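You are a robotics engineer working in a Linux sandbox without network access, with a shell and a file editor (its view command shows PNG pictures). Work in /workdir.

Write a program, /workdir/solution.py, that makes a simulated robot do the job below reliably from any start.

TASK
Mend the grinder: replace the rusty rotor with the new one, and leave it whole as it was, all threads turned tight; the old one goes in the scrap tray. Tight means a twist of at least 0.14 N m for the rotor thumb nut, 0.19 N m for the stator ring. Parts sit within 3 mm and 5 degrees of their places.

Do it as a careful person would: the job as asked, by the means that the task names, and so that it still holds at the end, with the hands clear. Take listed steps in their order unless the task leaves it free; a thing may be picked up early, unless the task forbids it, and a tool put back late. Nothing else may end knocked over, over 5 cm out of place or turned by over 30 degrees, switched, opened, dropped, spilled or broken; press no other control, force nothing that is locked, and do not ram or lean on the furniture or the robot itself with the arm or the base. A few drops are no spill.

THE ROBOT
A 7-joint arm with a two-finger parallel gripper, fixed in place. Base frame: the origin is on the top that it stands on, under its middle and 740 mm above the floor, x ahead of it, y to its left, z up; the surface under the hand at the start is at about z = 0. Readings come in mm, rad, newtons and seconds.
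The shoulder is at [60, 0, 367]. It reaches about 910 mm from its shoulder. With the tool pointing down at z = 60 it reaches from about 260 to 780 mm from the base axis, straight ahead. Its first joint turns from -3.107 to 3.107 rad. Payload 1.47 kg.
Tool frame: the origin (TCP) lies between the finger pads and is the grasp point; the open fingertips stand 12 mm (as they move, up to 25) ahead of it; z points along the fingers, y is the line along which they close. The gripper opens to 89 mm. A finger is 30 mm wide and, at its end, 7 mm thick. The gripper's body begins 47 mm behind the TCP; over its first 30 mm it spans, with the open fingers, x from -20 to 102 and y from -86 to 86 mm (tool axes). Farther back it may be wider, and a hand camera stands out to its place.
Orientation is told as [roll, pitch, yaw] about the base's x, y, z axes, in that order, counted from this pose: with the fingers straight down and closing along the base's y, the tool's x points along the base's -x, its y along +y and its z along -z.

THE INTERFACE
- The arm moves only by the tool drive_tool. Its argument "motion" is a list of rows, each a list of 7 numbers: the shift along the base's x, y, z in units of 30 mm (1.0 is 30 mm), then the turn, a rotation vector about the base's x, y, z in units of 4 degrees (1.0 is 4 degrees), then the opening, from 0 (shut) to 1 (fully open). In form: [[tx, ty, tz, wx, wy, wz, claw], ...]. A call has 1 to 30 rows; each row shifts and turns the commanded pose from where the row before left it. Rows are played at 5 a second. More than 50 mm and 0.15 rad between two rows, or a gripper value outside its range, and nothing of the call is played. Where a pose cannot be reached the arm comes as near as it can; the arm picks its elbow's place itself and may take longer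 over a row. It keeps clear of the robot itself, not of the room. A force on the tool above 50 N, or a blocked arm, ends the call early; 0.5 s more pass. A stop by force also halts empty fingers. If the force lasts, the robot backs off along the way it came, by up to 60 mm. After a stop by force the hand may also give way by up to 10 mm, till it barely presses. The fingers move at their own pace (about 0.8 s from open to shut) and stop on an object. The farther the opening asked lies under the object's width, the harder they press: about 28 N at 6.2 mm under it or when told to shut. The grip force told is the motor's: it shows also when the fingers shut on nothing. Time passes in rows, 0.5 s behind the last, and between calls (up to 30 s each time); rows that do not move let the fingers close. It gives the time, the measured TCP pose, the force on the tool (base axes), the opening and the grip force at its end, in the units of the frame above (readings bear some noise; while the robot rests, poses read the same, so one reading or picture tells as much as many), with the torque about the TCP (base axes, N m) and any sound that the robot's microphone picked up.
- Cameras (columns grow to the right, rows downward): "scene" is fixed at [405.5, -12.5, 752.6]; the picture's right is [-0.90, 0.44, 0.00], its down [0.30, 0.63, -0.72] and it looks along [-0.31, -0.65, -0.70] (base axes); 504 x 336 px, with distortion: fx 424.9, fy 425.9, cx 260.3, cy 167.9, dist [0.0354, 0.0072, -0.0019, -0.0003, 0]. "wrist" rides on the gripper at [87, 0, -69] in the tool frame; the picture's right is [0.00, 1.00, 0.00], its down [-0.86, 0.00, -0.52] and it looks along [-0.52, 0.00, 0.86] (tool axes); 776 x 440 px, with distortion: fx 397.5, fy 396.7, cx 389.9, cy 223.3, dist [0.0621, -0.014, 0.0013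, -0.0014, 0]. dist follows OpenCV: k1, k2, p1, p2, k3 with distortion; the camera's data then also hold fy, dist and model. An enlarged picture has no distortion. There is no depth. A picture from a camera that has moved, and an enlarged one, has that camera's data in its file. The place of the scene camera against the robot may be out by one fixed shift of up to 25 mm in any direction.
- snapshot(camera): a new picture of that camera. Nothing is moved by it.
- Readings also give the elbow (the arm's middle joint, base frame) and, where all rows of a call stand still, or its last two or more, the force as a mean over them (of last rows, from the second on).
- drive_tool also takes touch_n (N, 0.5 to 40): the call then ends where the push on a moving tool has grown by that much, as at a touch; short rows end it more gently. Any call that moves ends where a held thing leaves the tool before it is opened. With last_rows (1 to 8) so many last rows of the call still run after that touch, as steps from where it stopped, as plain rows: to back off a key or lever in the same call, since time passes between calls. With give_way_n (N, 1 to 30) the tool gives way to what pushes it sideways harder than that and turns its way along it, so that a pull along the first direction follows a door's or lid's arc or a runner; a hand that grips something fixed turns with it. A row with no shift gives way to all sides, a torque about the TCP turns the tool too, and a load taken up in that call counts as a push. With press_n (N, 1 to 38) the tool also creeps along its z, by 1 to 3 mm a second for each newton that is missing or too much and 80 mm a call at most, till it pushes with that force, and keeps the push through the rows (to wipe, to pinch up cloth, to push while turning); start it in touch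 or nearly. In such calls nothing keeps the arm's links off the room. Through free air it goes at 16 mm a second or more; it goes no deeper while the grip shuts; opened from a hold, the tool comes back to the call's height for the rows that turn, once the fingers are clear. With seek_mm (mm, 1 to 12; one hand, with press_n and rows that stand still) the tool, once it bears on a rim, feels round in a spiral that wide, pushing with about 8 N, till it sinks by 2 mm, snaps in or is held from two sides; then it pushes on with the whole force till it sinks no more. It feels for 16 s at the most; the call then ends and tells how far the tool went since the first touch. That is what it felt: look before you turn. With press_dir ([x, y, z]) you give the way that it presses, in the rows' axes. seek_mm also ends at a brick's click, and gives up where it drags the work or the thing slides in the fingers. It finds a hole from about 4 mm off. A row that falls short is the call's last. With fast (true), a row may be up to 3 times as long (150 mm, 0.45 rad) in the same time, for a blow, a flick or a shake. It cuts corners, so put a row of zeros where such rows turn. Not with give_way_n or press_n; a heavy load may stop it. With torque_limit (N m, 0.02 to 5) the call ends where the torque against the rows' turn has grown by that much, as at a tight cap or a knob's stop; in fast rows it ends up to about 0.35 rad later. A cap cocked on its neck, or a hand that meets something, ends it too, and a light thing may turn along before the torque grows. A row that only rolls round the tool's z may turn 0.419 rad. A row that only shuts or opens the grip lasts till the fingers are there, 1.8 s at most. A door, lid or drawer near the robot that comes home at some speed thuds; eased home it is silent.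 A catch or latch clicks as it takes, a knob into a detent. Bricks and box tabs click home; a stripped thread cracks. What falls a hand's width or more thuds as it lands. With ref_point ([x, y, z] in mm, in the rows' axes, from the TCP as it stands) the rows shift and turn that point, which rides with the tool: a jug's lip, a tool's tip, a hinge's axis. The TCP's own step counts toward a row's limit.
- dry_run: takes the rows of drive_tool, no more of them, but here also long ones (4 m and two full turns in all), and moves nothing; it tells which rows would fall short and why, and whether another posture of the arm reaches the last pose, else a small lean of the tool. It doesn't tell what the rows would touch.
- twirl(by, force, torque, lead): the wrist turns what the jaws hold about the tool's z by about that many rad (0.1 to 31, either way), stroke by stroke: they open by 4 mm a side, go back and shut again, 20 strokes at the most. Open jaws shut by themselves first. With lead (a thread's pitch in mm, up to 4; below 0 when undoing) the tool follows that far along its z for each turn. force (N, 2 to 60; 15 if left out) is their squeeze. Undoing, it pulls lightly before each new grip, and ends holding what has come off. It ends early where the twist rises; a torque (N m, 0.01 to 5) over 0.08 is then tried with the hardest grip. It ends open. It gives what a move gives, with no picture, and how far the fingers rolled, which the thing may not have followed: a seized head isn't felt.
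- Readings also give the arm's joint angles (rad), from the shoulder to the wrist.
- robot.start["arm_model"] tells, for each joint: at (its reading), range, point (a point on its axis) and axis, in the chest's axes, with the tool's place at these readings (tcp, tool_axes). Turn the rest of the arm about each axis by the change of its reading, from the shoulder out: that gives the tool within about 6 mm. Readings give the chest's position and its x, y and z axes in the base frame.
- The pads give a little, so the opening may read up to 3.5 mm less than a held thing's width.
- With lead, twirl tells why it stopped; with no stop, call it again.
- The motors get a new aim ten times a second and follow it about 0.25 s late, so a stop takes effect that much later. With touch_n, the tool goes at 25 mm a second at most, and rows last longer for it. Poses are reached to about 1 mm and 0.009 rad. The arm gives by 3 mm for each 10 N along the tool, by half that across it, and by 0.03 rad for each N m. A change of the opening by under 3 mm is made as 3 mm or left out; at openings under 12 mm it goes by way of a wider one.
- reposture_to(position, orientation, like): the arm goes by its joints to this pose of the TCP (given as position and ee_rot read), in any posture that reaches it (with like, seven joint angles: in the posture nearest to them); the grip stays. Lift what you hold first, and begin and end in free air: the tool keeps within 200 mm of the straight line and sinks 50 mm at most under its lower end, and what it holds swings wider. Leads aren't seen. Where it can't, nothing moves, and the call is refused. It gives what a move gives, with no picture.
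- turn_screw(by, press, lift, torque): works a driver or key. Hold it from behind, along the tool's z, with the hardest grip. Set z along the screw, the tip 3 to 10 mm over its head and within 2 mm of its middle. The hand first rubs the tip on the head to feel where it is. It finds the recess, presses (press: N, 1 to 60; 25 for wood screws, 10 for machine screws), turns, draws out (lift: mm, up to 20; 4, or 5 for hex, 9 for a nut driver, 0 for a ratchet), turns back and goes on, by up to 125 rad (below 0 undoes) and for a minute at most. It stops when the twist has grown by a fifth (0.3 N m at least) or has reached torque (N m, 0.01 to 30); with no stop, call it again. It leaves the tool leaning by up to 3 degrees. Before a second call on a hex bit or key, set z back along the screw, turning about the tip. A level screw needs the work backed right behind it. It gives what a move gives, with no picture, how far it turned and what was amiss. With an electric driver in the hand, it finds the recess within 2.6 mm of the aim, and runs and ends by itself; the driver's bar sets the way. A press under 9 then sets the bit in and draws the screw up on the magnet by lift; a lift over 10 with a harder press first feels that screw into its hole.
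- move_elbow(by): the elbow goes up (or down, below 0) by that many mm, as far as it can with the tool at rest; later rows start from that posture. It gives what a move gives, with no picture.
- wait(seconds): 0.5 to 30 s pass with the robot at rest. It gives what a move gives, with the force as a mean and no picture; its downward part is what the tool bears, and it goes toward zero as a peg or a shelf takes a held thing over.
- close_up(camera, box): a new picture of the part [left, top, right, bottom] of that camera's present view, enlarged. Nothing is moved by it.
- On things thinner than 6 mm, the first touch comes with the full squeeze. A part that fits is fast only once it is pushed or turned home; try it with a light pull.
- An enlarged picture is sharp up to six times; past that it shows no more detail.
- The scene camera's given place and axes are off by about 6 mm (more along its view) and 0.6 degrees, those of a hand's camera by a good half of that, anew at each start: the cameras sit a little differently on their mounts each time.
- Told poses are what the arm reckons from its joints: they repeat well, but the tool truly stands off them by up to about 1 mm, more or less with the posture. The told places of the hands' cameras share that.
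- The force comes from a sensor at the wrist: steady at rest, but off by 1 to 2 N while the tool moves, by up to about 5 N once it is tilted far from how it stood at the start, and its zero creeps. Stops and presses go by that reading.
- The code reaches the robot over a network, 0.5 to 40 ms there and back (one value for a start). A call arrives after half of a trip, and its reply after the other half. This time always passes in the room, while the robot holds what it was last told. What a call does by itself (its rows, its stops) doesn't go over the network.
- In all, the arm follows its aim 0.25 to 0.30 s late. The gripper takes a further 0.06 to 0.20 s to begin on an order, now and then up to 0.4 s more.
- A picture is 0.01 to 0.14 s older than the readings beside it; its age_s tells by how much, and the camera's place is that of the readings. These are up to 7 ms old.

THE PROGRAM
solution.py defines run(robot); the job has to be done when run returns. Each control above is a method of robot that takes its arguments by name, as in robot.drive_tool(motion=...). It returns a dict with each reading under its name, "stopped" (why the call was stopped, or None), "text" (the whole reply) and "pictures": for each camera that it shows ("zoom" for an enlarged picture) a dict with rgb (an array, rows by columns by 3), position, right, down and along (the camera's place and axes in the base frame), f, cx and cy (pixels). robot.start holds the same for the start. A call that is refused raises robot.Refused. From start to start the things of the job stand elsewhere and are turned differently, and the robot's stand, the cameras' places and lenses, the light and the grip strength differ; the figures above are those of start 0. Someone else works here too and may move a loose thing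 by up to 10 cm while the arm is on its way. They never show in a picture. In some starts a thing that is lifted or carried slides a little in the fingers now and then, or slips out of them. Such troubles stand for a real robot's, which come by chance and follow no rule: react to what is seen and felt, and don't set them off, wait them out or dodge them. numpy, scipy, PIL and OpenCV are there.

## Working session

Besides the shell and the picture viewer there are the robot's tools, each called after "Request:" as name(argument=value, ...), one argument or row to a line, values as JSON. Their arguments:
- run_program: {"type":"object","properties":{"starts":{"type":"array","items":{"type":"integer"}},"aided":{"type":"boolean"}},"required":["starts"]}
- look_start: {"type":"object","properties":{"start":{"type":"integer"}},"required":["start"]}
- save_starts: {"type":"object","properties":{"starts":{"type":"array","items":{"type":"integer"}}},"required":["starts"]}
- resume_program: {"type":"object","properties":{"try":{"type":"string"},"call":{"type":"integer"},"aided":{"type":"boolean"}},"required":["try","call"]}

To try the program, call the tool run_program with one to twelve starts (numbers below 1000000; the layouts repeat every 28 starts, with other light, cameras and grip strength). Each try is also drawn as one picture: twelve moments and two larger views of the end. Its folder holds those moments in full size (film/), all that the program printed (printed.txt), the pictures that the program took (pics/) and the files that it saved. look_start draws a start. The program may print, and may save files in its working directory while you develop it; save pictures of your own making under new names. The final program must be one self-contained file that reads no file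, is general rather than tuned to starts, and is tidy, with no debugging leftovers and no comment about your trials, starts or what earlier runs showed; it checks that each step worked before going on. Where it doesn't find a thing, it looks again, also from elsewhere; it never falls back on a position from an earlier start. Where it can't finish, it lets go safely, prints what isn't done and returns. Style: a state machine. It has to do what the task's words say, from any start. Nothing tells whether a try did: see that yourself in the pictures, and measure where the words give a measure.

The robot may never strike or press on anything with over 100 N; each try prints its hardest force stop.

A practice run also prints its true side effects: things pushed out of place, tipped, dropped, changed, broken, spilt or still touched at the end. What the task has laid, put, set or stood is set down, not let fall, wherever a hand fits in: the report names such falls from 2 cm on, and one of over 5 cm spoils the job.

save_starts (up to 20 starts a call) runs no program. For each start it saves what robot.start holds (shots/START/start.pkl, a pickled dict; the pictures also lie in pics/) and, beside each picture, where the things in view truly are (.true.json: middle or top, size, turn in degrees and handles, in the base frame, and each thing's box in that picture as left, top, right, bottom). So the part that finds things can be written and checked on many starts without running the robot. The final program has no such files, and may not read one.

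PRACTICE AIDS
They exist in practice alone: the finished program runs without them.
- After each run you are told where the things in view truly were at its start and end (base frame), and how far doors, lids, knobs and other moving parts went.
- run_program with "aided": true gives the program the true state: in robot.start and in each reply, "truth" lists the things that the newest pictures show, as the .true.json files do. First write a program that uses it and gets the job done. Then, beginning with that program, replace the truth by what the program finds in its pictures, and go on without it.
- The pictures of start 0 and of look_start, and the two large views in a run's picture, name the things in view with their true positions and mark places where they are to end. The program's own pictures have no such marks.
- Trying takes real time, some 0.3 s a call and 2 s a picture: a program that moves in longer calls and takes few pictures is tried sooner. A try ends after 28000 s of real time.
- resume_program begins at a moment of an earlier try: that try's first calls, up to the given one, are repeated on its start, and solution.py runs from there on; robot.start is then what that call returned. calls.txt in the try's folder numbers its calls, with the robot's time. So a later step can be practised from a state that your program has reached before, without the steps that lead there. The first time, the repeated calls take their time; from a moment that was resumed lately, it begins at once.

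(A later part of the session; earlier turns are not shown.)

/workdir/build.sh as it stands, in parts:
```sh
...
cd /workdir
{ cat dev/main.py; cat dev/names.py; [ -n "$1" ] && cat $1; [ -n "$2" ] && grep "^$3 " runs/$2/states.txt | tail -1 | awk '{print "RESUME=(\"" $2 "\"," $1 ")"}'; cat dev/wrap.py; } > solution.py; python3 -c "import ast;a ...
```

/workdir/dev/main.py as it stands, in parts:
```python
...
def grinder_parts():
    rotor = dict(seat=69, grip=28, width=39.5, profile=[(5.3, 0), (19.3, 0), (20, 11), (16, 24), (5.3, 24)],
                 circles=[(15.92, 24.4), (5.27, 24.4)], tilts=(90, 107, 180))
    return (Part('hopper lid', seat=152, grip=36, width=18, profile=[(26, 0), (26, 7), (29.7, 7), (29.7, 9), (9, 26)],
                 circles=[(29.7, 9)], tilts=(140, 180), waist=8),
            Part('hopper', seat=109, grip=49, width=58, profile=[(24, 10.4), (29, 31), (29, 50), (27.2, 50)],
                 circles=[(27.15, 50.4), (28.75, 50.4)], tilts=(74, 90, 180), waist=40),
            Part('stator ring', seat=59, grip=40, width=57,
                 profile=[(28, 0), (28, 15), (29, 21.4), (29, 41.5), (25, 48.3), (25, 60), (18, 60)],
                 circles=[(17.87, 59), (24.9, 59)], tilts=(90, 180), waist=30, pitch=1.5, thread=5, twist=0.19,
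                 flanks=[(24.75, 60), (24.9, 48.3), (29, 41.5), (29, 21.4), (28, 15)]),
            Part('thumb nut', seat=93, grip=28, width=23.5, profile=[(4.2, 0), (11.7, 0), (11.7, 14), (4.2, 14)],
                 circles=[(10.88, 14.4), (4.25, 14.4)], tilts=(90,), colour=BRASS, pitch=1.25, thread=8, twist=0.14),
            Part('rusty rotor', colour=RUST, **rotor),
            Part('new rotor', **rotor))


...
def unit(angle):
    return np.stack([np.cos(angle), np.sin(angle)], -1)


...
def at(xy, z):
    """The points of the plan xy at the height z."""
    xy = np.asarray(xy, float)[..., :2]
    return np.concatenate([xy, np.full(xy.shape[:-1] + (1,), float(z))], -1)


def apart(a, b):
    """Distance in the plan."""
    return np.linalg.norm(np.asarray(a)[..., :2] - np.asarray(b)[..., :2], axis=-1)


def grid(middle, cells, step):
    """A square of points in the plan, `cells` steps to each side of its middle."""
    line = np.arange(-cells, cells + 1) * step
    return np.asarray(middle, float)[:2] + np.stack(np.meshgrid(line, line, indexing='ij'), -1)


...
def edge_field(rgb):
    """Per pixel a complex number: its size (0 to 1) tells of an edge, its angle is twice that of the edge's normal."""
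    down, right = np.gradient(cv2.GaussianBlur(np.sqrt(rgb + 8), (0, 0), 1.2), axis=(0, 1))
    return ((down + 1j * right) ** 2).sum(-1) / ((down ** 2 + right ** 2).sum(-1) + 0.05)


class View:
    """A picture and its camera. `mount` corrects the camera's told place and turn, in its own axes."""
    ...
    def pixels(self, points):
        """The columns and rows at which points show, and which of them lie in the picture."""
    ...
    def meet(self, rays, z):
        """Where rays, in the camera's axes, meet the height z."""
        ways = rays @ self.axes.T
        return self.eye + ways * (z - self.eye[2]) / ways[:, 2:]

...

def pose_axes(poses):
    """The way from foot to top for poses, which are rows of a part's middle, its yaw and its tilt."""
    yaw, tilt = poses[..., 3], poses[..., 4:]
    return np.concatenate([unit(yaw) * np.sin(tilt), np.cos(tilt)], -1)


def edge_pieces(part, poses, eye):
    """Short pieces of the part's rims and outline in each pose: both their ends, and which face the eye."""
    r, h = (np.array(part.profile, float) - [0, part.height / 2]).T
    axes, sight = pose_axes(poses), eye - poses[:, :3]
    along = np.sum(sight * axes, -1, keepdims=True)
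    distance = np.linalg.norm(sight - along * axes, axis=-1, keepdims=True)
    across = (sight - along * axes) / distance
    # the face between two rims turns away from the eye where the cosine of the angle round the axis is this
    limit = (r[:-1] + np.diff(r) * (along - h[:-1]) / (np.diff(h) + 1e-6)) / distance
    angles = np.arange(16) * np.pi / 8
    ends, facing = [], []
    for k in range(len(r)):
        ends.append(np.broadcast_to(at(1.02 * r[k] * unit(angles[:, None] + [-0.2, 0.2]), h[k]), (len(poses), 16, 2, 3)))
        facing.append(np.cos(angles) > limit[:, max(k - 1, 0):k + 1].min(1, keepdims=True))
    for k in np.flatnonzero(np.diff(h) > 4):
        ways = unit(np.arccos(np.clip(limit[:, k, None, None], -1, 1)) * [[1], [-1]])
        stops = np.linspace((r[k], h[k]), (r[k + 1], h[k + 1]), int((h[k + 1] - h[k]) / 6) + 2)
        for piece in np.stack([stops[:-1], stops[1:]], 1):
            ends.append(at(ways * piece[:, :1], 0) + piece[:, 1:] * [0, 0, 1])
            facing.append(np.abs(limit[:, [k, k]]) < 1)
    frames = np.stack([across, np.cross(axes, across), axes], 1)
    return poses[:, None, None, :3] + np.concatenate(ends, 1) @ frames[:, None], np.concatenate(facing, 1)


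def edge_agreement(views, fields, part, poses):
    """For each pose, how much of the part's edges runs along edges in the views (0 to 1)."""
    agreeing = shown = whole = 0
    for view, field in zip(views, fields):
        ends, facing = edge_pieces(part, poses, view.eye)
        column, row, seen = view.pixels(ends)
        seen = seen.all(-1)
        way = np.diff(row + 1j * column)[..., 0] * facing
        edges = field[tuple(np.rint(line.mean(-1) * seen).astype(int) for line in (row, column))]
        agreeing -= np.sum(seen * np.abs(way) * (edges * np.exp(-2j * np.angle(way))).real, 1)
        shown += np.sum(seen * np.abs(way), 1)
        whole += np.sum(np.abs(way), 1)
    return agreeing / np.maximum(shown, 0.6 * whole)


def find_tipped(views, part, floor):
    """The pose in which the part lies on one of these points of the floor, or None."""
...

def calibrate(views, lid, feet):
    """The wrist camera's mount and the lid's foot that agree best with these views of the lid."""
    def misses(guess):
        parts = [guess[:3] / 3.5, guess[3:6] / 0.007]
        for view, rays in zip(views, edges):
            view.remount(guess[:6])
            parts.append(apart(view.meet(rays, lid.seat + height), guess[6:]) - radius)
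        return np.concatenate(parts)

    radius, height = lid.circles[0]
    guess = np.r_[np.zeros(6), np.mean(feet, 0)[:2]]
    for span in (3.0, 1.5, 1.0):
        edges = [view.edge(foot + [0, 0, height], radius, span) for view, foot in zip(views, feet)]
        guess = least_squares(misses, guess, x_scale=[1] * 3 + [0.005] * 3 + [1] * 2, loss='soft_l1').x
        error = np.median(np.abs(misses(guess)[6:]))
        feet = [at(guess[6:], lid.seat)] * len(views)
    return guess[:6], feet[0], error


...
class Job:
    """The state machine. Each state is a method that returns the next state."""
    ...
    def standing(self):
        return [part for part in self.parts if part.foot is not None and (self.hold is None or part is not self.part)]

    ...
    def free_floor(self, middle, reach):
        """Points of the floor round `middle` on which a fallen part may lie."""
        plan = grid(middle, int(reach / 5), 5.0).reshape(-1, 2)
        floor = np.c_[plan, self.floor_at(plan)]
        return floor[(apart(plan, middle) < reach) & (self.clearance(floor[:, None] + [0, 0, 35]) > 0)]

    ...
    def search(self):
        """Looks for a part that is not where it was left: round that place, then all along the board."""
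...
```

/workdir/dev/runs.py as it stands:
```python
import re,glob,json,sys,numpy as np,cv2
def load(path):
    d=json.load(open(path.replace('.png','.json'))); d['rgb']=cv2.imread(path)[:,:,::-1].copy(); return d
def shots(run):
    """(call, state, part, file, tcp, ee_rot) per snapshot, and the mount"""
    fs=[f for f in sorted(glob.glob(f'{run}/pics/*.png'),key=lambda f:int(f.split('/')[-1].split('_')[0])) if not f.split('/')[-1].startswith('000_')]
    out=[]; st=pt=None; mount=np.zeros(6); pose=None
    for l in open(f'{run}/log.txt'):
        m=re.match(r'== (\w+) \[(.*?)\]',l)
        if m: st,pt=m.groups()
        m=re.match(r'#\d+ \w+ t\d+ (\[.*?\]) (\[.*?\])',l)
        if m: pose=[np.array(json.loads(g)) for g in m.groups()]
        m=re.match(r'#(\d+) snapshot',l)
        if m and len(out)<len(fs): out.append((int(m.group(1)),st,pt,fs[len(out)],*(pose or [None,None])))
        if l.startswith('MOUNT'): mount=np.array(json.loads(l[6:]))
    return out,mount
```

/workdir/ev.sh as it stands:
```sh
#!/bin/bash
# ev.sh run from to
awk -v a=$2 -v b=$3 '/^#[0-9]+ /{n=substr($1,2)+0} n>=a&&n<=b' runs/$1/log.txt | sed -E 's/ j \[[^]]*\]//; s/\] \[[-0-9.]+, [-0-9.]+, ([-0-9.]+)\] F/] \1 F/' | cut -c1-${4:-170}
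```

```bash
cd /workdir && cat > dev/t_set.py <<'EOF'
# builds a test set of search episodes
import sys,re,json,pickle,zlib,base64,glob,os; sys.path.insert(0,'dev')
from runs import *
NM={'hopper lid':'hopper lid','hopper':'grinder hopper','stator ring':'stator ring','thumb nut':'rotor thumb nut','rusty rotor':'rusty rotor','new rotor':'new rotor'}
out=[]
for run in sys.argv[1:]:
    L=open(f'runs/{run}/log.txt').read().split('\n'); S={s[0]:s[3] for s in shots('runs/'+run)[0]}
    txt='\n'.join(L); mount=np.array(json.loads(re.search(r'MOUNT (.*)',txt).group(1))); off=np.array(json.loads(re.search(r'OFFSET (.*)',txt).group(1)))
    st=[(int(l.split()[0]),pickle.loads(zlib.decompress(base64.b64decode(l.split()[1])))) for l in open(f'runs/{run}/states.txt')] if os.path.exists(f'runs/{run}/states.txt') else []
    T={}; snaps=[]; insearch=False
    for l in L:
        m=re.match(r'#(\d+) snapshot',l)
        if m: snaps.append(int(m.group(1)))
        m=re.match(r' +~ (.*?) (\[.*?\]) tilt (\S+) yaw (\S+)',l)
        if m: T[m.group(1)]=(json.loads(m.group(2)),float(m.group(3)),m.group(4))
        m=re.match(r'   \. find_tipped (.*?) (\d+) (.*)',l)
        if m and st:
            d=[d for n,d in st if n<=snaps[-1]][-1]
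            out.append(dict(run=run,part=m.group(1),close=int(m.group(2))<100,calls=snaps[-3:],files=[S[n] for n in snaps[-3:]],mount=mount,off=off,truth=T.get(NM[m.group(1)]),state=d,old=m.group(3),T=dict(T)))
            print(len(out)-1,run,snaps[-3:],m.group(1),m.group(2),out[-1]['truth'],m.group(3)[-14:])
pickle.dump(out,open('dev/set.pkl','wb'))
EOF
python3 dev/t_set.py 026_start0 027_start0 029_start0 030_start0 031_start15 031_start16 031_start18 031_start19
```

```text
0 026_start0 [180, 183, 187] thumb nut 3513 ([303.0, -225.0, 21.0], 90.0, '-50.0') 7] (0.72) 2.1s
1 026_start0 [190, 194, 197] thumb nut 45 ([303.0, -225.0, 21.0], 90.0, '-50.0') 7] (0.73) 1.2s
2 026_start0 [252, 256, 260] new rotor 3508 ([274.0, -228.0, 21.0], 180.0, '115.0') 4] (0.90) 4.8s
3 026_start0 [264, 269, 274] new rotor 45 ([274.0, -228.0, 21.0], 180.0, '115.0') 4] (0.84) 1.4s
4 026_start0 [297, 300, 303] new rotor 3508 ([275.0, -257.0, 29.0], 90.0, '-20.0') 7] (0.61) 4.5s
5 026_start0 [306, 309, 312] new rotor 45 ([275.0, -257.0, 29.0], 90.0, '-20.0') 7] (0.63) 1.5s
6 026_start0 [382, 385, 388] stator ring 2794 ([295.0, -416.0, 38.0], 90.0, '-46.0') 7] (0.58) 6.2s
7 026_start0 [391, 395, 398] stator ring 45 ([295.0, -416.0, 38.0], 90.0, '-46.0') 7] (0.63) 2.0s
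8 026_start0 [461, 464, 467] hopper 3145 ([278.0, -430.0, 36.0], 74.0, '-1.0') ne (0.34) 6.6s
9 026_start0 [470, 473, 476] hopper 2769 ([278.0, -430.0, 36.0], 74.0, '-1.0') ne (0.33) 6.2s
10 026_start0 [479, 482, 485] hopper 3206 ([278.0, -430.0, 36.0], 74.0, '-1.0') ne (0.39) 4.5s
11 026_start0 [502, 505, 508] hopper 3206 ([278.0, -430.0, 36.0], 74.0, '-1.0') ne (0.38) 7.0s
12 026_start0 [511, 514, 517] hopper 2882 ([278.0, -430.0, 36.0], 74.0, '-1.0') ne (0.40) 5.8s
13 026_start0 [530, 533, 536] hopper 3206 ([278.0, -430.0, 36.0], 74.0, '-1.0') ne (0.39) 6.7s
14 026_start0 [539, 542, 546] hopper 2882 ([278.0, -430.0, 36.0], 74.0, '-1.0') ne (0.39) 6.1s
15 026_start0 [558, 561, 564] hopper 3206 ([278.0, -430.0, 36.0], 74.0, '-1.0') ne (0.36) 6.7s
16 026_start0 [567, 570, 573] hopper 2882 ([278.0, -430.0, 36.0], 74.0, '-1.0') ne (0.39) 5.8s
17 026_start0 [586, 589, 592] hopper 3206 ([278.0, -430.0, 36.0], 74.0, '-1.0') ne (0.38) 6.6s
18 026_start0 [595, 599, 602] hopper 2882 ([278.0, -430.0, 36.0], 74.0, '-1.0') ne (0.40) 6.1s
19 027_start0 [459, 463, 466] hopper 3145 ([277.0, -430.0, 36.0], 74.0, '-7.0') 9] (0.57) 6.2s
20 027_start0 [470, 473, 476] hopper 45 ([277.0, -430.0, 36.0], 74.0, '-7.0') 9] (0.63) 1.3s
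21 029_start0 [188, 191, 195] thumb nut 3513 ([303.0, -224.0, 21.0], 90.0, '-48.0') 7] (0.72) 2.1s
22 029_start0 [198, 201, 205] thumb nut 45 ([303.0, -224.0, 21.0], 90.0, '-48.0') 7] (0.75) 1.3s
23 030_start0 [218, 221, 224] thumb nut 3513 ([302.0, -224.0, 21.0], 90.0, '-50.0') 7] (0.73) 2.1s
24 030_start0 [227, 230, 234] thumb nut 45 ([302.0, -224.0, 21.0], 90.0, '-50.0') 7] (0.73) 1.3s
25 030_start0 [295, 298, 301] thumb nut 3513 ([304.0, -226.0, 21.0], 90.0, '-48.0') 7] (0.73) 1.9s
26 030_start0 [304, 307, 310] thumb nut 45 ([304.0, -226.0, 21.0], 90.0, '-48.0') 7] (0.74) 1.3s
27 031_start15 [74, 77, 80] hopper lid 2901 ([338.0, -701.0, 24.0], 142.0, '49.0') ne (0.33) 3.8s
28 031_start15 [83, 86, 89] hopper lid 2879 ([338.0, -701.0, 24.0], 142.0, '49.0') 4] (0.47) 4.6s
29 031_start15 [92, 95, 98] hopper lid 45 ([338.0, -701.0, 24.0], 142.0, '49.0') 4] (0.64) 1.8s
30 031_start15 [112, 115, 119] hopper lid 3594 ([338.0, -701.0, 24.0], 142.0, '49.0') 4] (0.64) 4.9s
31 031_start15 [122, 125, 128] hopper lid 45 ([338.0, -701.0, 24.0], 142.0, '49.0') 4] (0.62) 1.4s
32 031_start16 [89, 92, 96] hopper 2887 ([530.0, 281.0, 39.0], 169.0, '-30.0') ne (0.38) 6.9s
33 031_start16 [99, 102, 105] hopper 2900 ([530.0, 281.0, 39.0], 169.0, '-30.0') 4] (0.45) 8.5s
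34 031_start16 [108, 111, 114] hopper 45 ([530.0, 281.0, 39.0], 169.0, '-30.0') ne (0.37) 1.4s
35 031_start16 [117, 120, 123] hopper 2895 ([530.0, 281.0, 39.0], 169.0, '-30.0') ne (0.39) 4.6s
36 031_start16 [126, 129, 133] hopper 3605 ([530.0, 281.0, 39.0], 169.0, '-30.0') ne (0.40) 6.7s
37 031_start16 [136, 139, 142] hopper 3426 ([530.0, 281.0, 39.0], 169.0, '-30.0') ne (0.27) 3.3s
38 031_start18 [47, 50, 53] hopper lid 3106 ([334.0, -624.0, 24.0], 142.0, '-101.0') 4] (0.60) 4.8s
39 031_start18 [56, 59, 62] hopper lid 45 ([334.0, -624.0, 24.0], 142.0, '-101.0') 4] (0.68) 1.6s
40 031_start18 [122, 125, 128] hopper 2716 ([188.0, -589.0, 36.0], 74.0, '139.0') 9] (0.52) 6.5s
41 031_start18 [131, 134, 138] hopper 45 ([188.0, -589.0, 36.0], 74.0, '139.0') 9] (0.60) 1.3s
42 031_start18 [261, 264, 267] stator ring 3157 ([189.0, -302.0, 39.0], 180.0, '179.0') ne (0.27) 7.3s
43 031_start18 [270, 274, 277] stator ring 2900 ([189.0, -302.0, 39.0], 180.0, '179.0') ne (0.28) 6.9s
44 031_start18 [285, 288, 292] stator ring 3061 ([189.0, -302.0, 39.0], 180.0, '179.0') ne (0.27) 6.9s
45 031_start18 [312, 315, 318] stator ring 3148 ([189.0, -302.0, 39.0], 180.0, '179.0') ne (0.28) 8.3s
46 031_start19 [86, 89, 92] hopper 2901 ([581.0, -165.0, 36.0], 74.0, '165.0') ne (0.42) 7.6s
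47 031_start19 [95, 98, 102] hopper 2896 ([581.0, -165.0, 36.0], 74.0, '165.0') ne (0.39) 8.6s
48 031_start19 [105, 108, 111] hopper 2893 ([581.0, -165.0, 36.0], 74.0, '165.0') ne (0.39) 4.8s
49 031_start19 [114, 117, 121] hopper 3600 ([581.0, -165.0, 36.0], 74.0, '165.0') 9] (0.46) 6.5s
50 031_start19 [125, 128, 131] hopper 45 ([581.0, -165.0, 36.0], 74.0, '165.0') 9] (0.53) 1.3s
51 031_start19 [147, 150, 153] hopper 2975 ([603.0, -184.0, 36.0], 74.0, '-168.0') ne (0.40) 7.4s
52 031_start19 [156, 159, 162] hopper 2896 ([603.0, -184.0, 36.0], 74.0, '-168.0') ne (0.40) 7.4s
53 031_start19 [165, 168, 171] hopper 3600 ([603.0, -184.0, 36.0], 74.0, '-168.0') ne (0.42) 7.4s
54 031_start19 [174, 177, 180] hopper 2893 ([603.0, -184.0, 36.0], 74.0, '-168.0') ne (0.39) 4.8s
55 031_start19 [183, 186, 189] hopper 3412 ([603.0, -184.0, 36.0], 74.0, '-168.0') ne (0.28) 3.3s
```

```bash
cd /workdir && cat > dev/t_case.py <<'EOF'
import sys,time,pickle; sys.path.insert(0,'dev')
from main import *; from runs import *
import main
SET=pickle.load(open('dev/set.pkl','rb'))
def case(i):
    c=SET[i]; vs=[]
    for f in c['files']:
        p=load(f); p['position']=np.array(p['position'])-c['off']; vs.append(View(p,c['mount']))
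    job=Job.__new__(Job); d=dict(c['state'])
    job.parts=job.lid,job.hopper,job.ring,job.nut,job.old_rotor,job.new_rotor=grinder_parts()
    for p,(f,t) in zip(job.parts,d.pop('parts')): p.foot,p.turned=f,t
    job.steps=[(job.parts[k],g) for k,g in d.pop('steps')]
    m,b=d.pop('board'); job.board=grid(m,110,4.0),np.unpackbits(b)[:221*221].reshape(221,221)>0
    d.pop('arm'); job.__dict__.update(d); job.hold=None
    part=[p for p in job.parts if p.name==c['part']][0]
    if job.part is not part: job.steps.insert(0,(part,'board'))
    part.foot=at(c['truth'][0],9)
    return c,vs,job,part
def crop(vs,pt,w=60,size=400):
    ims=[]
    for v in vs:
        c,r,_=v.pixels(np.array(pt,float)); im=cv2.copyMakeBorder(np.uint8(255*(v.rgb[:,:,::-1]/255)**.7),600,600,600,600,0)
        k=int(w*400/np.linalg.norm(v.eye-pt)); x,y=int(np.clip(c,-200,975))+600,int(np.clip(r,-200,640))+600
        ims.append(cv2.resize(im[y-k:y+k,x-k:x+k],(size,size),interpolation=cv2.INTER_CUBIC))
    return np.hstack(ims)
EOF
python3 - <<'EOF'
exec(open('/workdir/dev/t_case.py').read())
rows=[]
for i in (43,34,50,7):
    c,vs,job,part=case(i); rows.append(crop(vs,c['truth'][0],55,380))
cv2.imwrite('/tmp/a.png',np.vstack(rows))
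EOF
```

```text
(no output)
```

View /tmp/a.png

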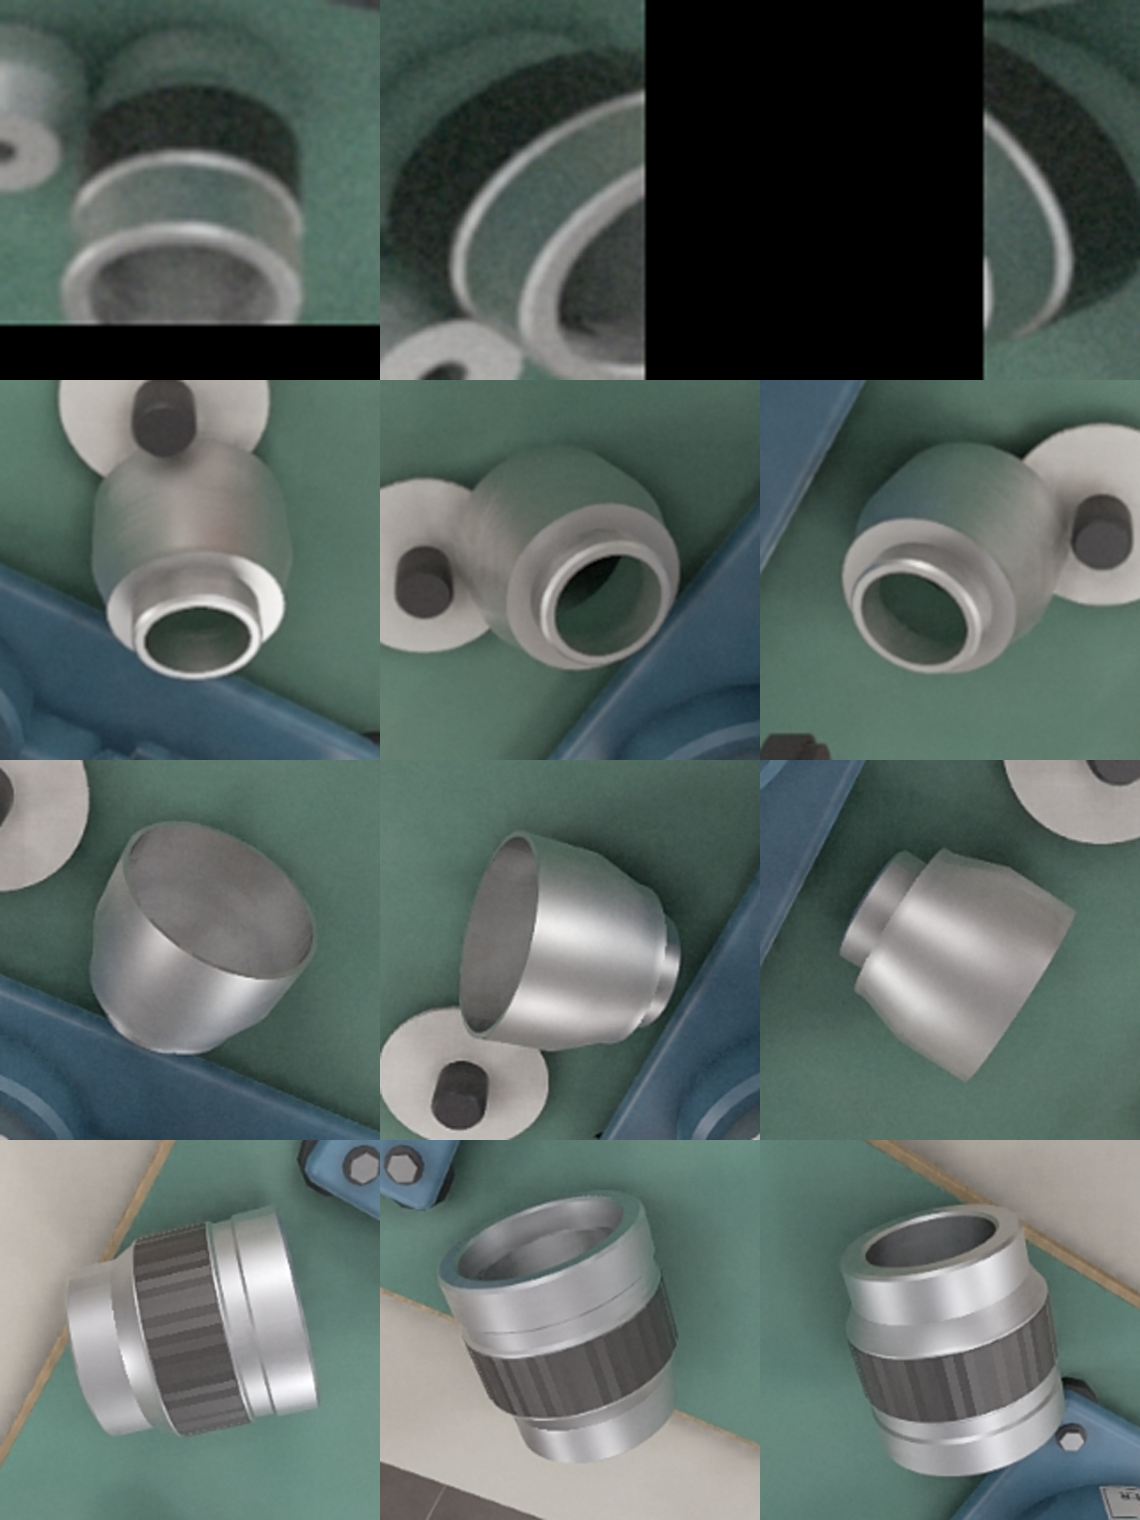

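```bash
cd /workdir && cp dev/main.py dev/main_v3.py && python3 - <<'EOF'
s=open('dev/main.py').read()
a=s.index('def pose_axes(poses):'); b=s.index('def calibrate(views, lid, feet):')
new='''def edge_pieces(part, poses, eye):
    """Short pieces of the part's rims and outline in each pose: both their ends, and which the eye can see.

    A pose is a row of the part's middle and of the way from its foot to its top. The eye sees a rim or a face
    as far round the axis as the cosine of that angle stays above a limit.
    """
    def unhidden(radius, height):
        share = np.clip((h - height) / (along - height), 1e-6, 0.99)
        near, far = (1 - share) * radius, share * distance
        return np.max(((r - 0.5) ** 2 - near ** 2 - far ** 2) / (2 * near * far) * np.where(share > 1e-6, 1, np.nan),
                      1, keepdims=True, initial=-2, where=share > 1e-6)

    r, h = (np.array(part.profile, float) - [0, part.height / 2]).T
    axes, sight = poses[:, 3:], eye - poses[:, :3]
    along = np.sum(sight * axes, -1, keepdims=True)
    distance = np.linalg.norm(sight - along * axes, axis=-1, keepdims=True)
    across = (sight - along * axes) / distance
    faces = (r[:-1] + np.diff(r) * (along - h[:-1]) / (np.diff(h) + 1e-6)) / distance
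    bends = np.diff(np.arctan2(np.diff(h), np.diff(r)), prepend=-1, append=4)
    angles = np.arange(16) * np.pi / 8
    ends, visible = [], []
    for k in np.flatnonzero(bends > 0.3):
        ends.append(np.broadcast_to(at(r[k] * unit(angles[:, None] + [-0.2, 0.2]), h[k]), (len(poses), 16, 2, 3)))
        limit = faces[:, max(k - 1, 0):k + 1].min(1, keepdims=True)
        visible.append(np.cos(angles) > np.maximum(limit, unhidden(r[k], h[k])))
    for k in np.flatnonzero(np.diff(h) > 4):
        ways = unit(np.arccos(np.clip(faces[:, k, None, None], -1, 1)) * [[1], [-1]])
        stops = np.linspace((r[k], h[k]), (r[k + 1], h[k + 1]), int((h[k + 1] - h[k]) / 6) + 2)
        for piece in np.stack([stops[:-1], stops[1:]], 1):
            ends.append(at(ways * piece[:, :1], 0) + piece[:, 1:] * [0, 0, 1])
            visible.append((np.abs(faces[:, [k, k]]) < 1) & (faces[:, [k]] > unhidden(*piece.mean(0))))
    frames = np.stack([across, np.cross(axes, across), axes], 1) * [[1.02], [1.02], [1]]
    return poses[:, None, None, :3] + np.concatenate(ends, 1) @ frames[:, None], np.concatenate(visible, 1)


def edge_agreement(views, fields, part, poses):
    """For each pose, how much of the part's edges runs along edges in the views (0 to 1)."""
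    agreeing = shown = whole = 0
    for view, field in zip(views, fields):
        ends, visible = edge_pieces(part, poses, view.eye)
        column, row, seen = view.pixels(ends)
        seen = seen.all(-1)
        way = np.diff(row + 1j * column)[..., 0] * visible
        edges = field[tuple(np.rint(line.mean(-1) * seen).astype(int) for line in (row, column))]
        agreeing -= np.sum(seen * np.abs(way) * (edges * np.exp(-2j * np.angle(way))).real, 1)
        shown += np.sum(seen * np.abs(way), 1)
        whole += np.sum(np.abs(way), 1)
    return agreeing / np.maximum(shown, 0.6 * whole)


def resting_poses(part, points, tilts):
    """The poses in which the part rests on one of these points, its axis tilted by one of these many degrees."""
    r, h = (np.array(part.profile) - [0, part.height / 2]).T
    return np.array([(*middle, *np.sin(tilt) * unit(yaw), np.cos(tilt)) for tilt in np.radians(tilts)
                     for yaw in np.linspace(0, 2 * np.pi, int(17.9 * np.sin(tilt)) + 1, endpoint=False)
                     for middle in points + [0, 0, np.max(r * np.sin(tilt) - h * np.cos(tilt))]]).reshape(-1, 6)


def best_pose(views, part, poses):
    """The pose at or near one of these that agrees best with the views, and how well it does (0 to 1)."""
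    fields = [edge_field(view.rgb) for view in views]
    for view, field in zip(views, fields):
        column, row, seen = view.pixels(poses[:, :3])
        busy = gaussian_filter(np.abs(field), part.radius)[(row * seen).astype(int), (column * seen).astype(int)]
        poses = poses[~seen | (busy > 0.12)]
    if not len(poses):
        return None, 0.0
    steps = np.diag([1, 1, 1, 0.05, 0.05, 0.05])
    steps, tries = np.vstack([np.zeros(6), steps, -steps]), poses[:, None]
    for blur, keep, step in SCHED:
        blurred = [gaussian_filter(field, blur) for field in fields]
        for _ in range(3):
            scores = np.concatenate([edge_agreement(views, blurred, part, some) for some in
                                     np.array_split(tries.reshape(-1, 6), tries.size // 12000 + 1)]).reshape(len(tries), -1)
            best = np.argsort(-scores.max(1))[:keep]
            poses = tries[best, scores[best].argmax(1)]
            tries = poses[:, None] + step * steps
            tries[..., 3:] /= np.linalg.norm(tries[..., 3:], axis=-1, keepdims=True)
    return poses[0], scores.max()


SCHED = ((3, 200, 2.0), (2, 60, 1.5), (1, 20, 0.9), (0.7, 5, 0.4))


'''
s=s[:a]+new+s[b:]
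s=s.replace("profile=[(26, 0), (26, 7), (29.7, 7), (29.7, 9), (9, 26)]","profile=[(26, 0), (26, 7), (29.7, 7), (29.7, 9), (9, 9), (9, 26)]")
s=s.replace("profile=[(24, 10.4), (29, 31), (29, 50), (27.2, 50)]","profile=[(14.5, 0), (17, 0), (17, 10.4), (24, 10.4), (29, 31), (29, 50), (27.2, 50)]")
s=s.replace("profile=[(28, 0), (28, 15), (29, 21.4), (29, 41.5), (25, 48.3), (25, 60), (18, 60)]","profile=[(23, 0), (28, 0), (28, 21.4), (29, 21.4), (29, 41.5), (25, 48.3), (25, 60), (18, 60)]")
open('dev/main.py','w').write(s)
EOF
cat >> dev/t_case.py <<'EOF'
def draw(vs,part,pose,size=400):
    ims=[]
    for v in vs:
        e,s=edge_pieces(part,pose[None],v.eye); c,r,_=v.pixels(e[0].mean(1)[s[0]])
        im=cv2.resize(np.uint8(255*(v.rgb[:,:,::-1]/255)**.7),None,fx=3,fy=3,interpolation=cv2.INTER_CUBIC)
        for x,y in zip(c,r): cv2.circle(im,(int(3*x+1.5),int(3*y+1.5)),2,(0,0,255),-1)
        im=cv2.copyMakeBorder(im,600,600,600,600,0); x,y=int(3*np.clip(c.mean(),0,775))+600,int(3*np.clip(r.mean(),0,439))+600; w=int(min(590,max(np.ptp(c),np.ptp(r))*2))
        ims.append(cv2.resize(im[y-w:y+w,x-w:x+w],(size,size),interpolation=cv2.INTER_AREA))
    return np.hstack(ims)
EOF
python3 - <<'EOF'
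exec(open('/workdir/dev/t_case.py').read())
rows=[]
for i in (34,50,7,39):
    c,vs,job,part=case(i); t=time.time()
    plan=grid(c['truth'][0],4,5.0).reshape(-1,2)
    pose,s=best_pose(vs,part,resting_poses(part,at(plan,9),part.tilts)); print(i,c['truth'],pose.round(2),np.degrees(np.arccos(pose[5])).round(),s,c['old'],time.time()-t)
    rows.append(draw(vs,part,pose,380))
cv2.imwrite('/tmp/a.png',np.vstack(rows))
EOF
```

```text
34 ([530.0, 281.0, 39.0], 169.0, '-30.0') [ 5.300e+02  2.804e+02  3.840e+01  1.500e-01  1.200e-01 -9.800e-01] 169.0 0.7388536104466059 None (0.37) 1.4s 1.537667989730835
50 ([581.0, -165.0, 36.0], 74.0, '165.0') [ 5.800e+02 -1.635e+02  3.649e+01  6.900e-01 -6.700e-01  2.700e-01] 74.0 0.6797433916359495 [579.89, -163.43, 36.09, 5.52, 1.29] (0.53) 1.3s 1.4421131610870361
7 ([295.0, -416.0, 38.0], 90.0, '-46.0') [ 2.940e+02 -4.171e+02  3.760e+01  7.300e-01  6.800e-01  2.000e-02] 89.0 0.6381411669914572 [293.57, -417.57, 38.0, 0.75, 1.57] (0.63) 2.0s 1.551112174987793
39 ([334.0, -624.0, 24.0], 142.0, '-101.0') [ 3.341e+02 -6.225e+02  2.213e+01 -5.000e-01  3.300e-01 -8.000e-01] 143.0 0.8950859629740212 [335.26, -623.72, 25.03, 2.44, 2.44] (0.68) 1.6s 1.0374162197113037
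```

View /tmp/a.png

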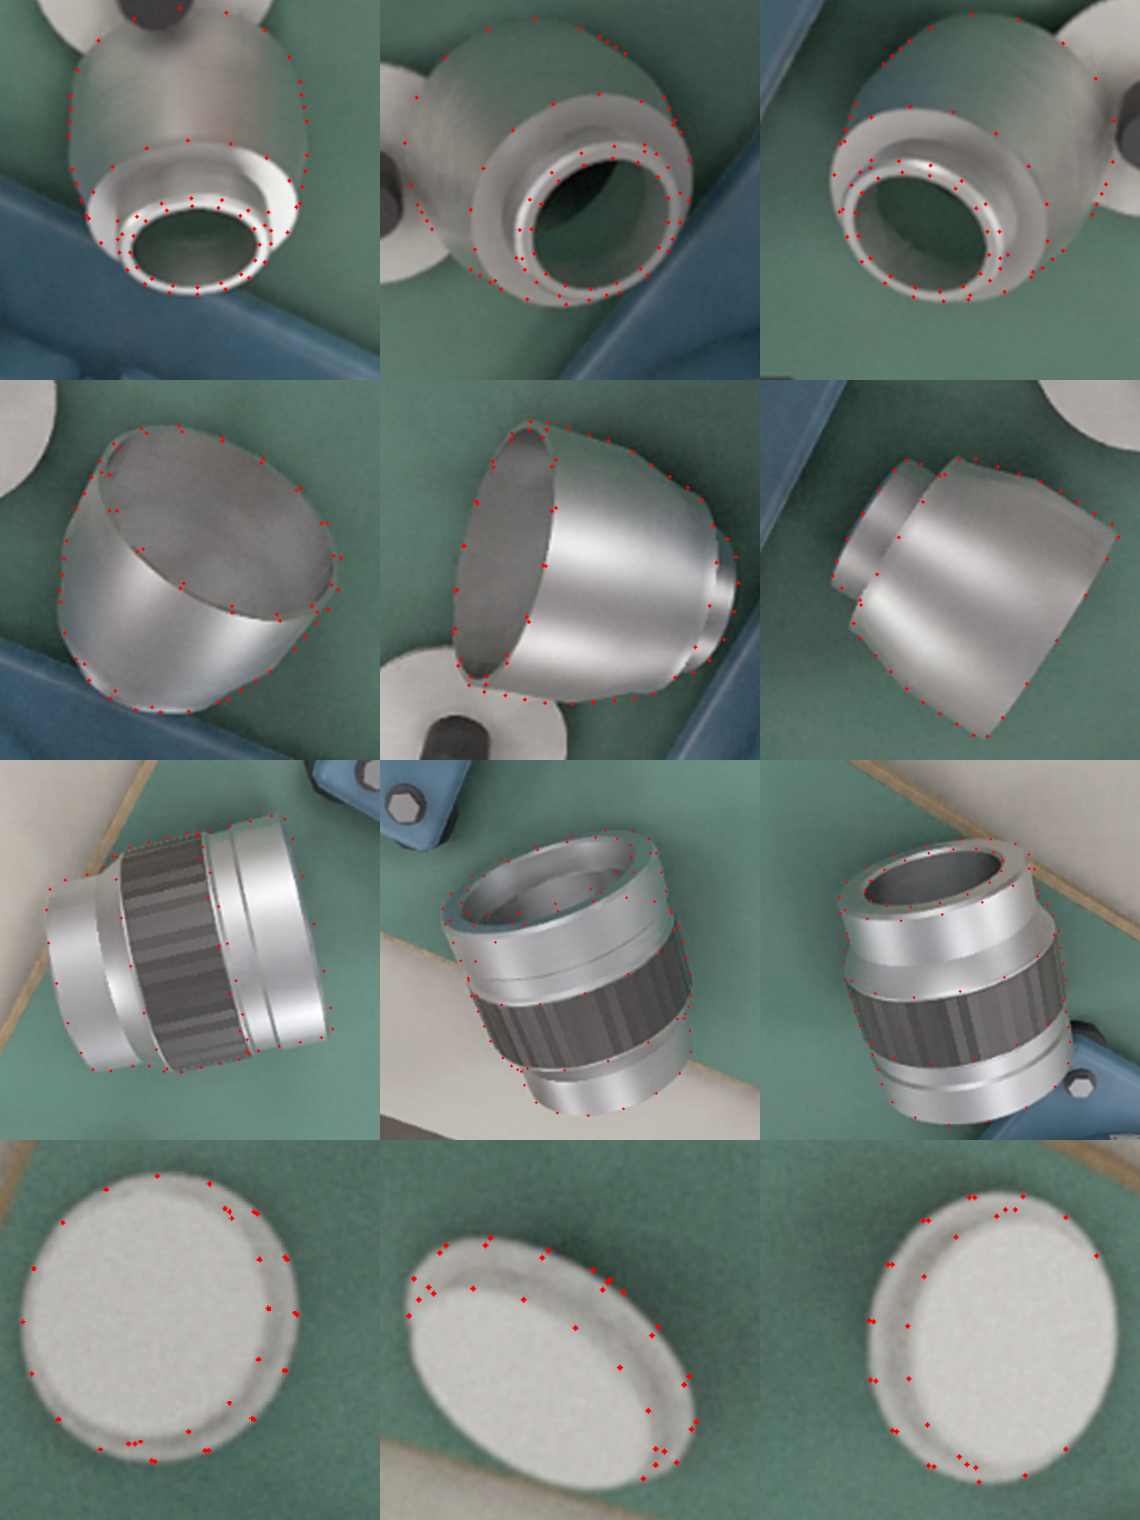

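```bash
cd /workdir && python3 - <<'EOF'
s=open('dev/main.py').read()
s=s.replace("at(r[k] * unit(angles[:, None] + [-0.2, 0.2]), h[k])","at(1.02 * r[k] * unit(angles[:, None] + [-0.2, 0.2]), h[k])")
s=s.replace(" * [[1.02], [1.02], [1]]","")
s=s.replace("""        return np.max(((r - 0.5) ** 2 - near ** 2 - far ** 2) / (2 * near * far) * np.where(share > 1e-6, 1, np.nan),
                      1, keepdims=True, initial=-2, where=share > 1e-6)""","""        limits = ((r - 0.5) ** 2 - near ** 2 - far ** 2) / (2 * near * far)
        return np.where(share > 1e-6, limits, -2).max(1, keepdims=True)""")
open('dev/main.py','w').write(s)
EOF
cat > dev/t_all.py <<'EOF'
exec(open('/workdir/dev/t_case.py').read())
from multiprocessing import Pool
def one(i):
    c,vs,job,part=case(i); t=time.time(); mid=np.mean([v.meet(np.array([[0,0,1.]]),30)[0] for v in vs],0)
    floor=job.free_floor(c['truth'][0] if c['close'] else mid,20 if c['close'] else 170)
    for p in job.standing():
        if p is not part: floor=floor[apart(floor,p.foot)>p.radius+10]
    pose,s=best_pose(vs,part,resting_poses(part,floor,part.tilts))
    err=np.linalg.norm(pose[:3]-c['truth'][0]); t=time.time()-t
    neg=[]
    if not c['close']:
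        q=floor[apart(floor,c['truth'][0])>60]
        for p in job.parts[:5]:
            po,sc=best_pose(vs,p,resting_poses(p,q,p.tilts)); neg.append('%.2f'%sc)
    return '%2d %-11s %s d%3.0f err %5.1f tilt %3.0f/%3.0f %.2f old %s %.0fs neg %s'%(i,part.name,'C' if c['close'] else ' ',apart(mid,c['truth'][0]),err,np.degrees(np.arccos(pose[5])),c['truth'][1],s,c['old'][-11:-5],t,' '.join(neg))
if __name__=='__main__':
    with Pool(int(sys.argv[1])) as p:
        for r in p.imap(one,[0,1,2,3,4,5,6,7,8,9,10,19,20,27,28,29,30,32,33,35,36,37,38,40,41,42,43,44,46,47,48,49,50,51,52,53]): print(r,flush=True)
EOF
nproc; OMP_NUM_THREADS=1 python3 dev/t_all.py $(nproc)
```

```text
2
 0 thumb nut     d  4 err   1.0 tilt  89/ 90 0.72 old (0.72) 2s neg 0.33 0.36 0.21 0.47 0.32
 1 thumb nut   C d  4 err   1.2 tilt  89/ 90 0.74 old (0.73) 1s neg 
 2 new rotor     d 32 err   1.9 tilt 178/180 0.91 old (0.90) 5s neg 0.31 0.39 0.28 0.47 0.38
 3 new rotor   C d  3 err   1.8 tilt 177/180 0.84 old (0.84) 1s neg 
 4 new rotor     d  6 err   1.1 tilt  90/ 90 0.61 old (0.61) 5s neg 0.31 0.42 0.28 0.47 0.38
 5 new rotor   C d  3 err   1.2 tilt  91/ 90 0.65 old (0.63) 1s neg 
 6 stator ring   d121 err   2.1 tilt  90/ 90 0.63 old (0.58) 5s neg 0.41 0.31 0.30 0.37 0.36
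 7 stator ring C d  4 err   1.5 tilt  89/ 90 0.64 old (0.63) 1s neg 
 8 hopper        d 15 err   0.5 tilt  74/ 74 0.73 old (0.34) 7s neg 0.36 0.42 0.27 0.38 0.35
 9 hopper        d 93 err   0.6 tilt  75/ 74 0.64 old (0.33) 8s neg 0.33 0.32 0.26 0.38 0.36
10 hopper        d199 err  55.5 tilt  76/ 74 0.41 old (0.39) 5s neg 0.44 0.38 0.25 0.32 0.39
19 hopper        d 21 err   0.8 tilt  74/ 74 0.70 old (0.57) 8s neg 0.34 0.39 0.27 0.46 0.35
20 hopper      C d  4 err   0.5 tilt  74/ 74 0.71 old (0.63) 1s neg 
27 hopper lid    d240 err 244.9 tilt 134/142 0.47 old (0.33) 3s neg 0.47 0.39 0.47 0.40 0.43
28 hopper lid    d177 err 100.6 tilt 140/142 0.57 old (0.47) 3s neg 0.57 0.38 0.49 0.47 0.39
29 hopper lid  C d 15 err   1.1 tilt 144/142 0.88 old (0.64) 1s neg 
30 hopper lid    d 10 err   1.8 tilt 144/142 0.87 old (0.64) 3s neg 0.53 0.37 0.47 0.54 0.40
32 hopper        d 98 err   5.0 tilt 175/169 0.67 old (0.38) 7s neg 0.48 0.37 0.31 0.48 0.45
33 hopper        d 21 err   5.1 tilt 173/169 0.67 old (0.45) 8s neg 0.48 0.42 0.34 0.40 0.41
35 hopper        d199 err 146.0 tilt 107/169 0.43 old (0.39) 6s neg 0.43 0.43 0.35 0.45 0.49
36 hopper        d173 err 214.3 tilt  73/169 0.43 old (0.40) 9s neg 0.38 0.43 0.31 0.52 0.36
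37 hopper        d376 err 509.6 tilt  85/169 0.30 old (0.27) 5s neg 0.34 0.30 0.22 0.35 0.26
38 hopper lid    d 85 err   2.9 tilt 144/142 0.89 old (0.60) 3s neg 0.47 0.43 0.28 0.41 0.39
40 hopper        d 41 err   1.9 tilt  74/ 74 0.69 old (0.52) 8s neg 0.48 0.41 0.33 0.39 0.38
41 hopper      C d  5 err   0.6 tilt  74/ 74 0.72 old (0.60) 1s neg 
42 stator ring   d312 err 214.4 tilt 108/180 0.27 old (0.27) 6s neg 0.50 0.40 0.27 0.48 0.40
43 stator ring   d260 err 417.9 tilt 107/180 0.32 old (0.28) 6s neg 0.45 0.37 0.32 0.41 0.37
44 stator ring   d302 err 416.2 tilt  77/180 0.28 old (0.27) 6s neg 0.52 0.43 0.28 0.44 0.38
46 hopper        d 44 err   3.2 tilt  74/ 74 0.57 old (0.42) 8s neg 0.46 0.38 0.30 0.40 0.40
47 hopper        d 27 err   2.3 tilt  74/ 74 0.59 old (0.39) 8s neg 0.47 0.35 0.32 0.39 0.40
48 hopper        d200 err 151.9 tilt  90/ 74 0.42 old (0.39) 6s neg 0.42 0.42 0.32 0.45 0.47
49 hopper        d172 err   3.3 tilt  71/ 74 0.53 old (0.46) 9s neg 0.45 0.41 0.32 0.53 0.34
50 hopper      C d  6 err   2.1 tilt  74/ 74 0.70 old (0.53) 1s neg 
51 hopper        d 38 err   2.9 tilt  72/ 74 0.57 old (0.40) 9s neg 0.46 0.44 0.30 0.40 0.40
52 hopper        d 54 err   2.6 tilt  73/ 74 0.58 old (0.40) 8s neg 0.47 0.35 0.32 0.40 0.37
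53 hopper        d143 err   3.0 tilt  72/ 74 0.54 old (0.42) 10s neg 0.45 0.44 0.31 0.57 0.34
```

```bash
cd /workdir && ./ev.sh 031_start19 131 146 200; echo; grep -n "take_tipped" runs/027_start0/log.txt; ./ev.sh 027_start0 476 486 200; ./ev.sh 031_start18 138 148 200
```

```text
#131 snapshot wrist 
   . find_tipped hopper 45 [579.89, -163.43, 36.09, 5.52, 1.29] (0.53) 1.3s
== take_tipped [hopper] [579.89, -163.43, 36.09, 5.52, 1.29]
#132 dr27 t214 [581.3, -163.2, 166.1] 1.002 F [0.2, 0.2, -0.1] Tz 0.01 w 65.9 0 
#133 dr2 t215 [580.9, -163.6, 133.6] 1.004 F [0.4, 0.3, 0.0] Tz 0.0 w 65.9 0 
   . settle 1 [1.01, -0.17, 0.41]
#134 dr1 t216 [581.2, -163.7, 105.9] 1.004 F [0.2, 0.3, 0.0] Tz 0.01 w 65.9 0 
#135 dr12 t219 [580.9, -163.6, 43.8] 1.004 F [0.2, 0.2, 0.0] Tz 0.0 w 65.9 0 
#136 dr1 t221 [580.9, -162.9, 45.5] 1.003 F [-1.44, 1.16, 2.67] Tz 0.0 w 29.9 24 
      ~ grinder hopper [595.0, -173.0, 37.0] tilt 52 yaw 149.0 rel [14.1, -10.1, -8.5]
== after_fault [hopper] the fingers missed the hopper
== recover [hopper]
#137 dr1 t223 [581.2, -162.9, 45.5] 1.002 F [-0.59, 0.56, 0.81] Tz 0.0 w 70.6 0 
      ~ grinder hopper [598.0, -181.0, 37.0] tilt 62 yaw 176.0 rel [16.8, -18.1, -8.5]
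#138 dr3 t224 [580.4, -163.5, 89.0] 1.004 F [0.2, 0.2, -0.1] Tz 0.01 w 70.6 0 
      ~ grinder hopper [603.0, -184.0, 36.0] tilt 74 yaw -168.0 rel [22.6, -20.5, -53.0]
== locate [hopper]
#139 dr2 t225 [581.1, -163.8, 166.4] 1.004 F [0.3, 0.3, -0.1] Tz 0.0 w 78.5 0 
#140 dr16 t229 [581.4, -164.2, 166.3] 3.03 F [0.2, 0.3, -0.1] Tz 0.0 w 78.5 0 
#141 dr2 t230 [581.4, -163.3, 133.4] 3.028 F [0.2, 0.3, 0.0] Tz 0.0 w 78.5 0 
#142 dr2 t230 [579.1, -164.0, 134.8] 3.028 F [0.2, 0.3, -0.1] Tz 0.01 w 78.5 0 
   . settle 2 [-0.79, -0.57, 0.8]
#143 snapshot wrist 
   . find hopper ([579.89, -163.43, 9.0], 30) -> None 
== search [hopper]
#144 dr1 t231 [578.7, -163.7, 166.3] 3.028 F [0.3, 0.5, -0.1] Tz 0.02 w 78.5 0 
#145 dr3 t232 [626.6, -178.1, 249.8] 2.826 F [0.0, 0.2, -0.6] Tz 0.0 w 78.5 0 
#146 dr2 t234 [627.3, -178.2, 250.8] 2.827 F [0.24, 0.22, -0.09] Tz 0.0 w 78.5 0 
   . settle 1 [-0.3, 0.22, 0.8]

73:== take_tipped [hopper]
#476 snapshot wrist 
   . find_tipped hopper 45 [276.11, -429.97, 36.09, 0.76, 1.29] (0.63) 1.3s
== take_tipped [hopper]
#477 dr2 t797 [286.5, -419.9, 150.9] -2.381 F [-0.3, -0.4, 0.3] Tz -0.01 w 74.0 0 
#478 dr2 t798 [286.4, -419.7, 133.5] -2.382 F [-0.3, -0.2, 0.4] Tz -0.01 w 74.0 0 
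   . settle 1 [-0.15, 0.33, 0.31]
#479 dr1 t799 [286.4, -420.5, 105.5] -2.382 F [-0.5, -0.3, 0.0] Tz -0.02 w 74.0 0 
#480 dr11 t802 [286.5, -420.7, 47.9] -2.382 F [-0.2, -0.7, 0.5] Tz -0.02 w 74.0 0 
#481 dr1 t804 [286.6, -420.6, 48.2] -2.382 F [-0.17, -0.57, 0.58] Tz -0.01 w 56.4 27 
      ~ grinder hopper [277.0, -430.0, 36.0] tilt 75 yaw -7.0 rel [-9.6, -9.4, -12.2]
#482 dr2 t805 [286.0, -419.7, 56.5] -2.382 F [-0.6, -0.2, -0.9] Tz -0.02 w 56.4 28 
      ~ grinder hopper [276.0, -429.0, 44.0] tilt 75 yaw -7.0 rel [-10.0, -9.3, -12.5]
== stand_up [hopper]
   . parking_spot 1.30 -> ([285.41, -421.37, 9.0], -2.38) 
#483 dr29 t811 [294.0, -412.2, 76.5] 0.761 F [-0.8, -0.4, -1.5] Tz -0.02 w 56.4 28 
      ~ grinder hopper [304.0, -402.0, 63.0] tilt 75 yaw 174.0 rel [10.0, 10.2, -13.5]
#484 dr11 t814 [294.9, -412.2, 92.1] 0.752 F [-0.8, -1.9, 0.8] Tz -0.17 w 56.4 27 
      ~ grinder hopper [288.0, -418.0, 74.0] tilt 0 yaw -154.0 rel [-6.9, -5.8, -18.1]
#485 dr23 t818 [293.8, -412.9, 51.8] 0.751 F [-1.0, -1.9, 1.9] Tz -0.17 w 56.4 28 stopped in row 16: touch
      ~ grinder hopper [287.0, -418.0, 34.0] tilt 0 yaw -154.0 rel [-6.8, -5.1, -17.8]
#486 dr1 t819 [293.8, -412.9, 51.8] 0.751 F [-0.92, -1.89, 1.55] Tz -0.16 w 78.0 0 
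#138 snapshot wrist 
   . find_tipped hopper 45 [188.09, -588.46, 36.09, 4.36, 1.29] (0.60) 1.3s
== take_tipped [hopper] [188.09, -588.46, 36.09, 4.36, 1.29]
#139 dr16 t212 [183.5, -602.9, 165.8] 1.419 F [-0.2, 0.1, -0.1] Tz 0.0 w 73.9 0 
#140 dr2 t213 [183.4, -601.7, 132.4] 1.423 F [-0.3, -0.2, 0.1] Tz 0.0 w 73.9 0 
   . settle 1 [0.25, 0.31, -0.79]
#141 dr1 t214 [183.1, -601.8, 104.8] 1.421 F [0.0, 0.1, -0.3] Tz 0.01 w 73.9 0 
#142 dr11 t217 [183.3, -602.5, 47.9] 1.423 F [0.0, -0.1, -0.2] Tz 0.01 w 73.9 0 
#143 dr1 t219 [183.5, -602.5, 48.1] 1.423 F [-0.07, 0.48, 1.48] Tz 0.01 w 60.7 27 
      ~ grinder hopper [188.0, -589.0, 36.0] tilt 75 yaw 139.0 rel [4.5, 13.5, -12.1]
#144 dr2 t220 [183.2, -601.6, 55.3] 1.423 F [-0.2, 0.0, -1.6] Tz 0.0 w 60.7 28 
      ~ grinder hopper [188.0, -588.0, 43.0] tilt 74 yaw 139.0 rel [4.8, 13.6, -12.3]
== stand_up [hopper]
   . parking_spot 1.30 -> ([335.9, -370.29, 9.0], -2.03) 
#145 dr30 t226 [340.5, -360.0, 84.7] 1.114 F [-0.3, -0.2, -1.5] Tz 0.0 w 60.7 28 
      ~ grinder hopper [349.0, -349.0, 72.0] tilt 74 yaw 122.0 rel [8.5, 11.0, -12.7]
#146 dr1 t227 [340.5, -359.9, 84.6] 1.114 F [-0.1, 0.25, -1.44] Tz 0.0 w 60.7 28 
      ~ grinder hopper [349.0, -349.0, 72.0] tilt 75 yaw 122.0 rel [8.5, 10.9, -12.6]
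#147 dr11 t230 [341.1, -359.9, 91.6] 1.091 F [-0.2, 0.1, -1.5] Tz 0.05 w 60.7 27 
      ~ grinder hopper [340.0, -369.0, 74.0] tilt 11 yaw 95.0 rel [-1.1, -9.1, -17.6]
#148 dr23 t233 [339.9, -360.8, 53.8] 1.093 F [-1.0, -0.6, -0.1] Tz 0.06 w 60.7 27 stopped in row 15: touch
      ~ grinder hopper [339.0, -369.0, 37.0] tilt 11 yaw 95.0 rel [-0.9, -8.2, -16.8]
```

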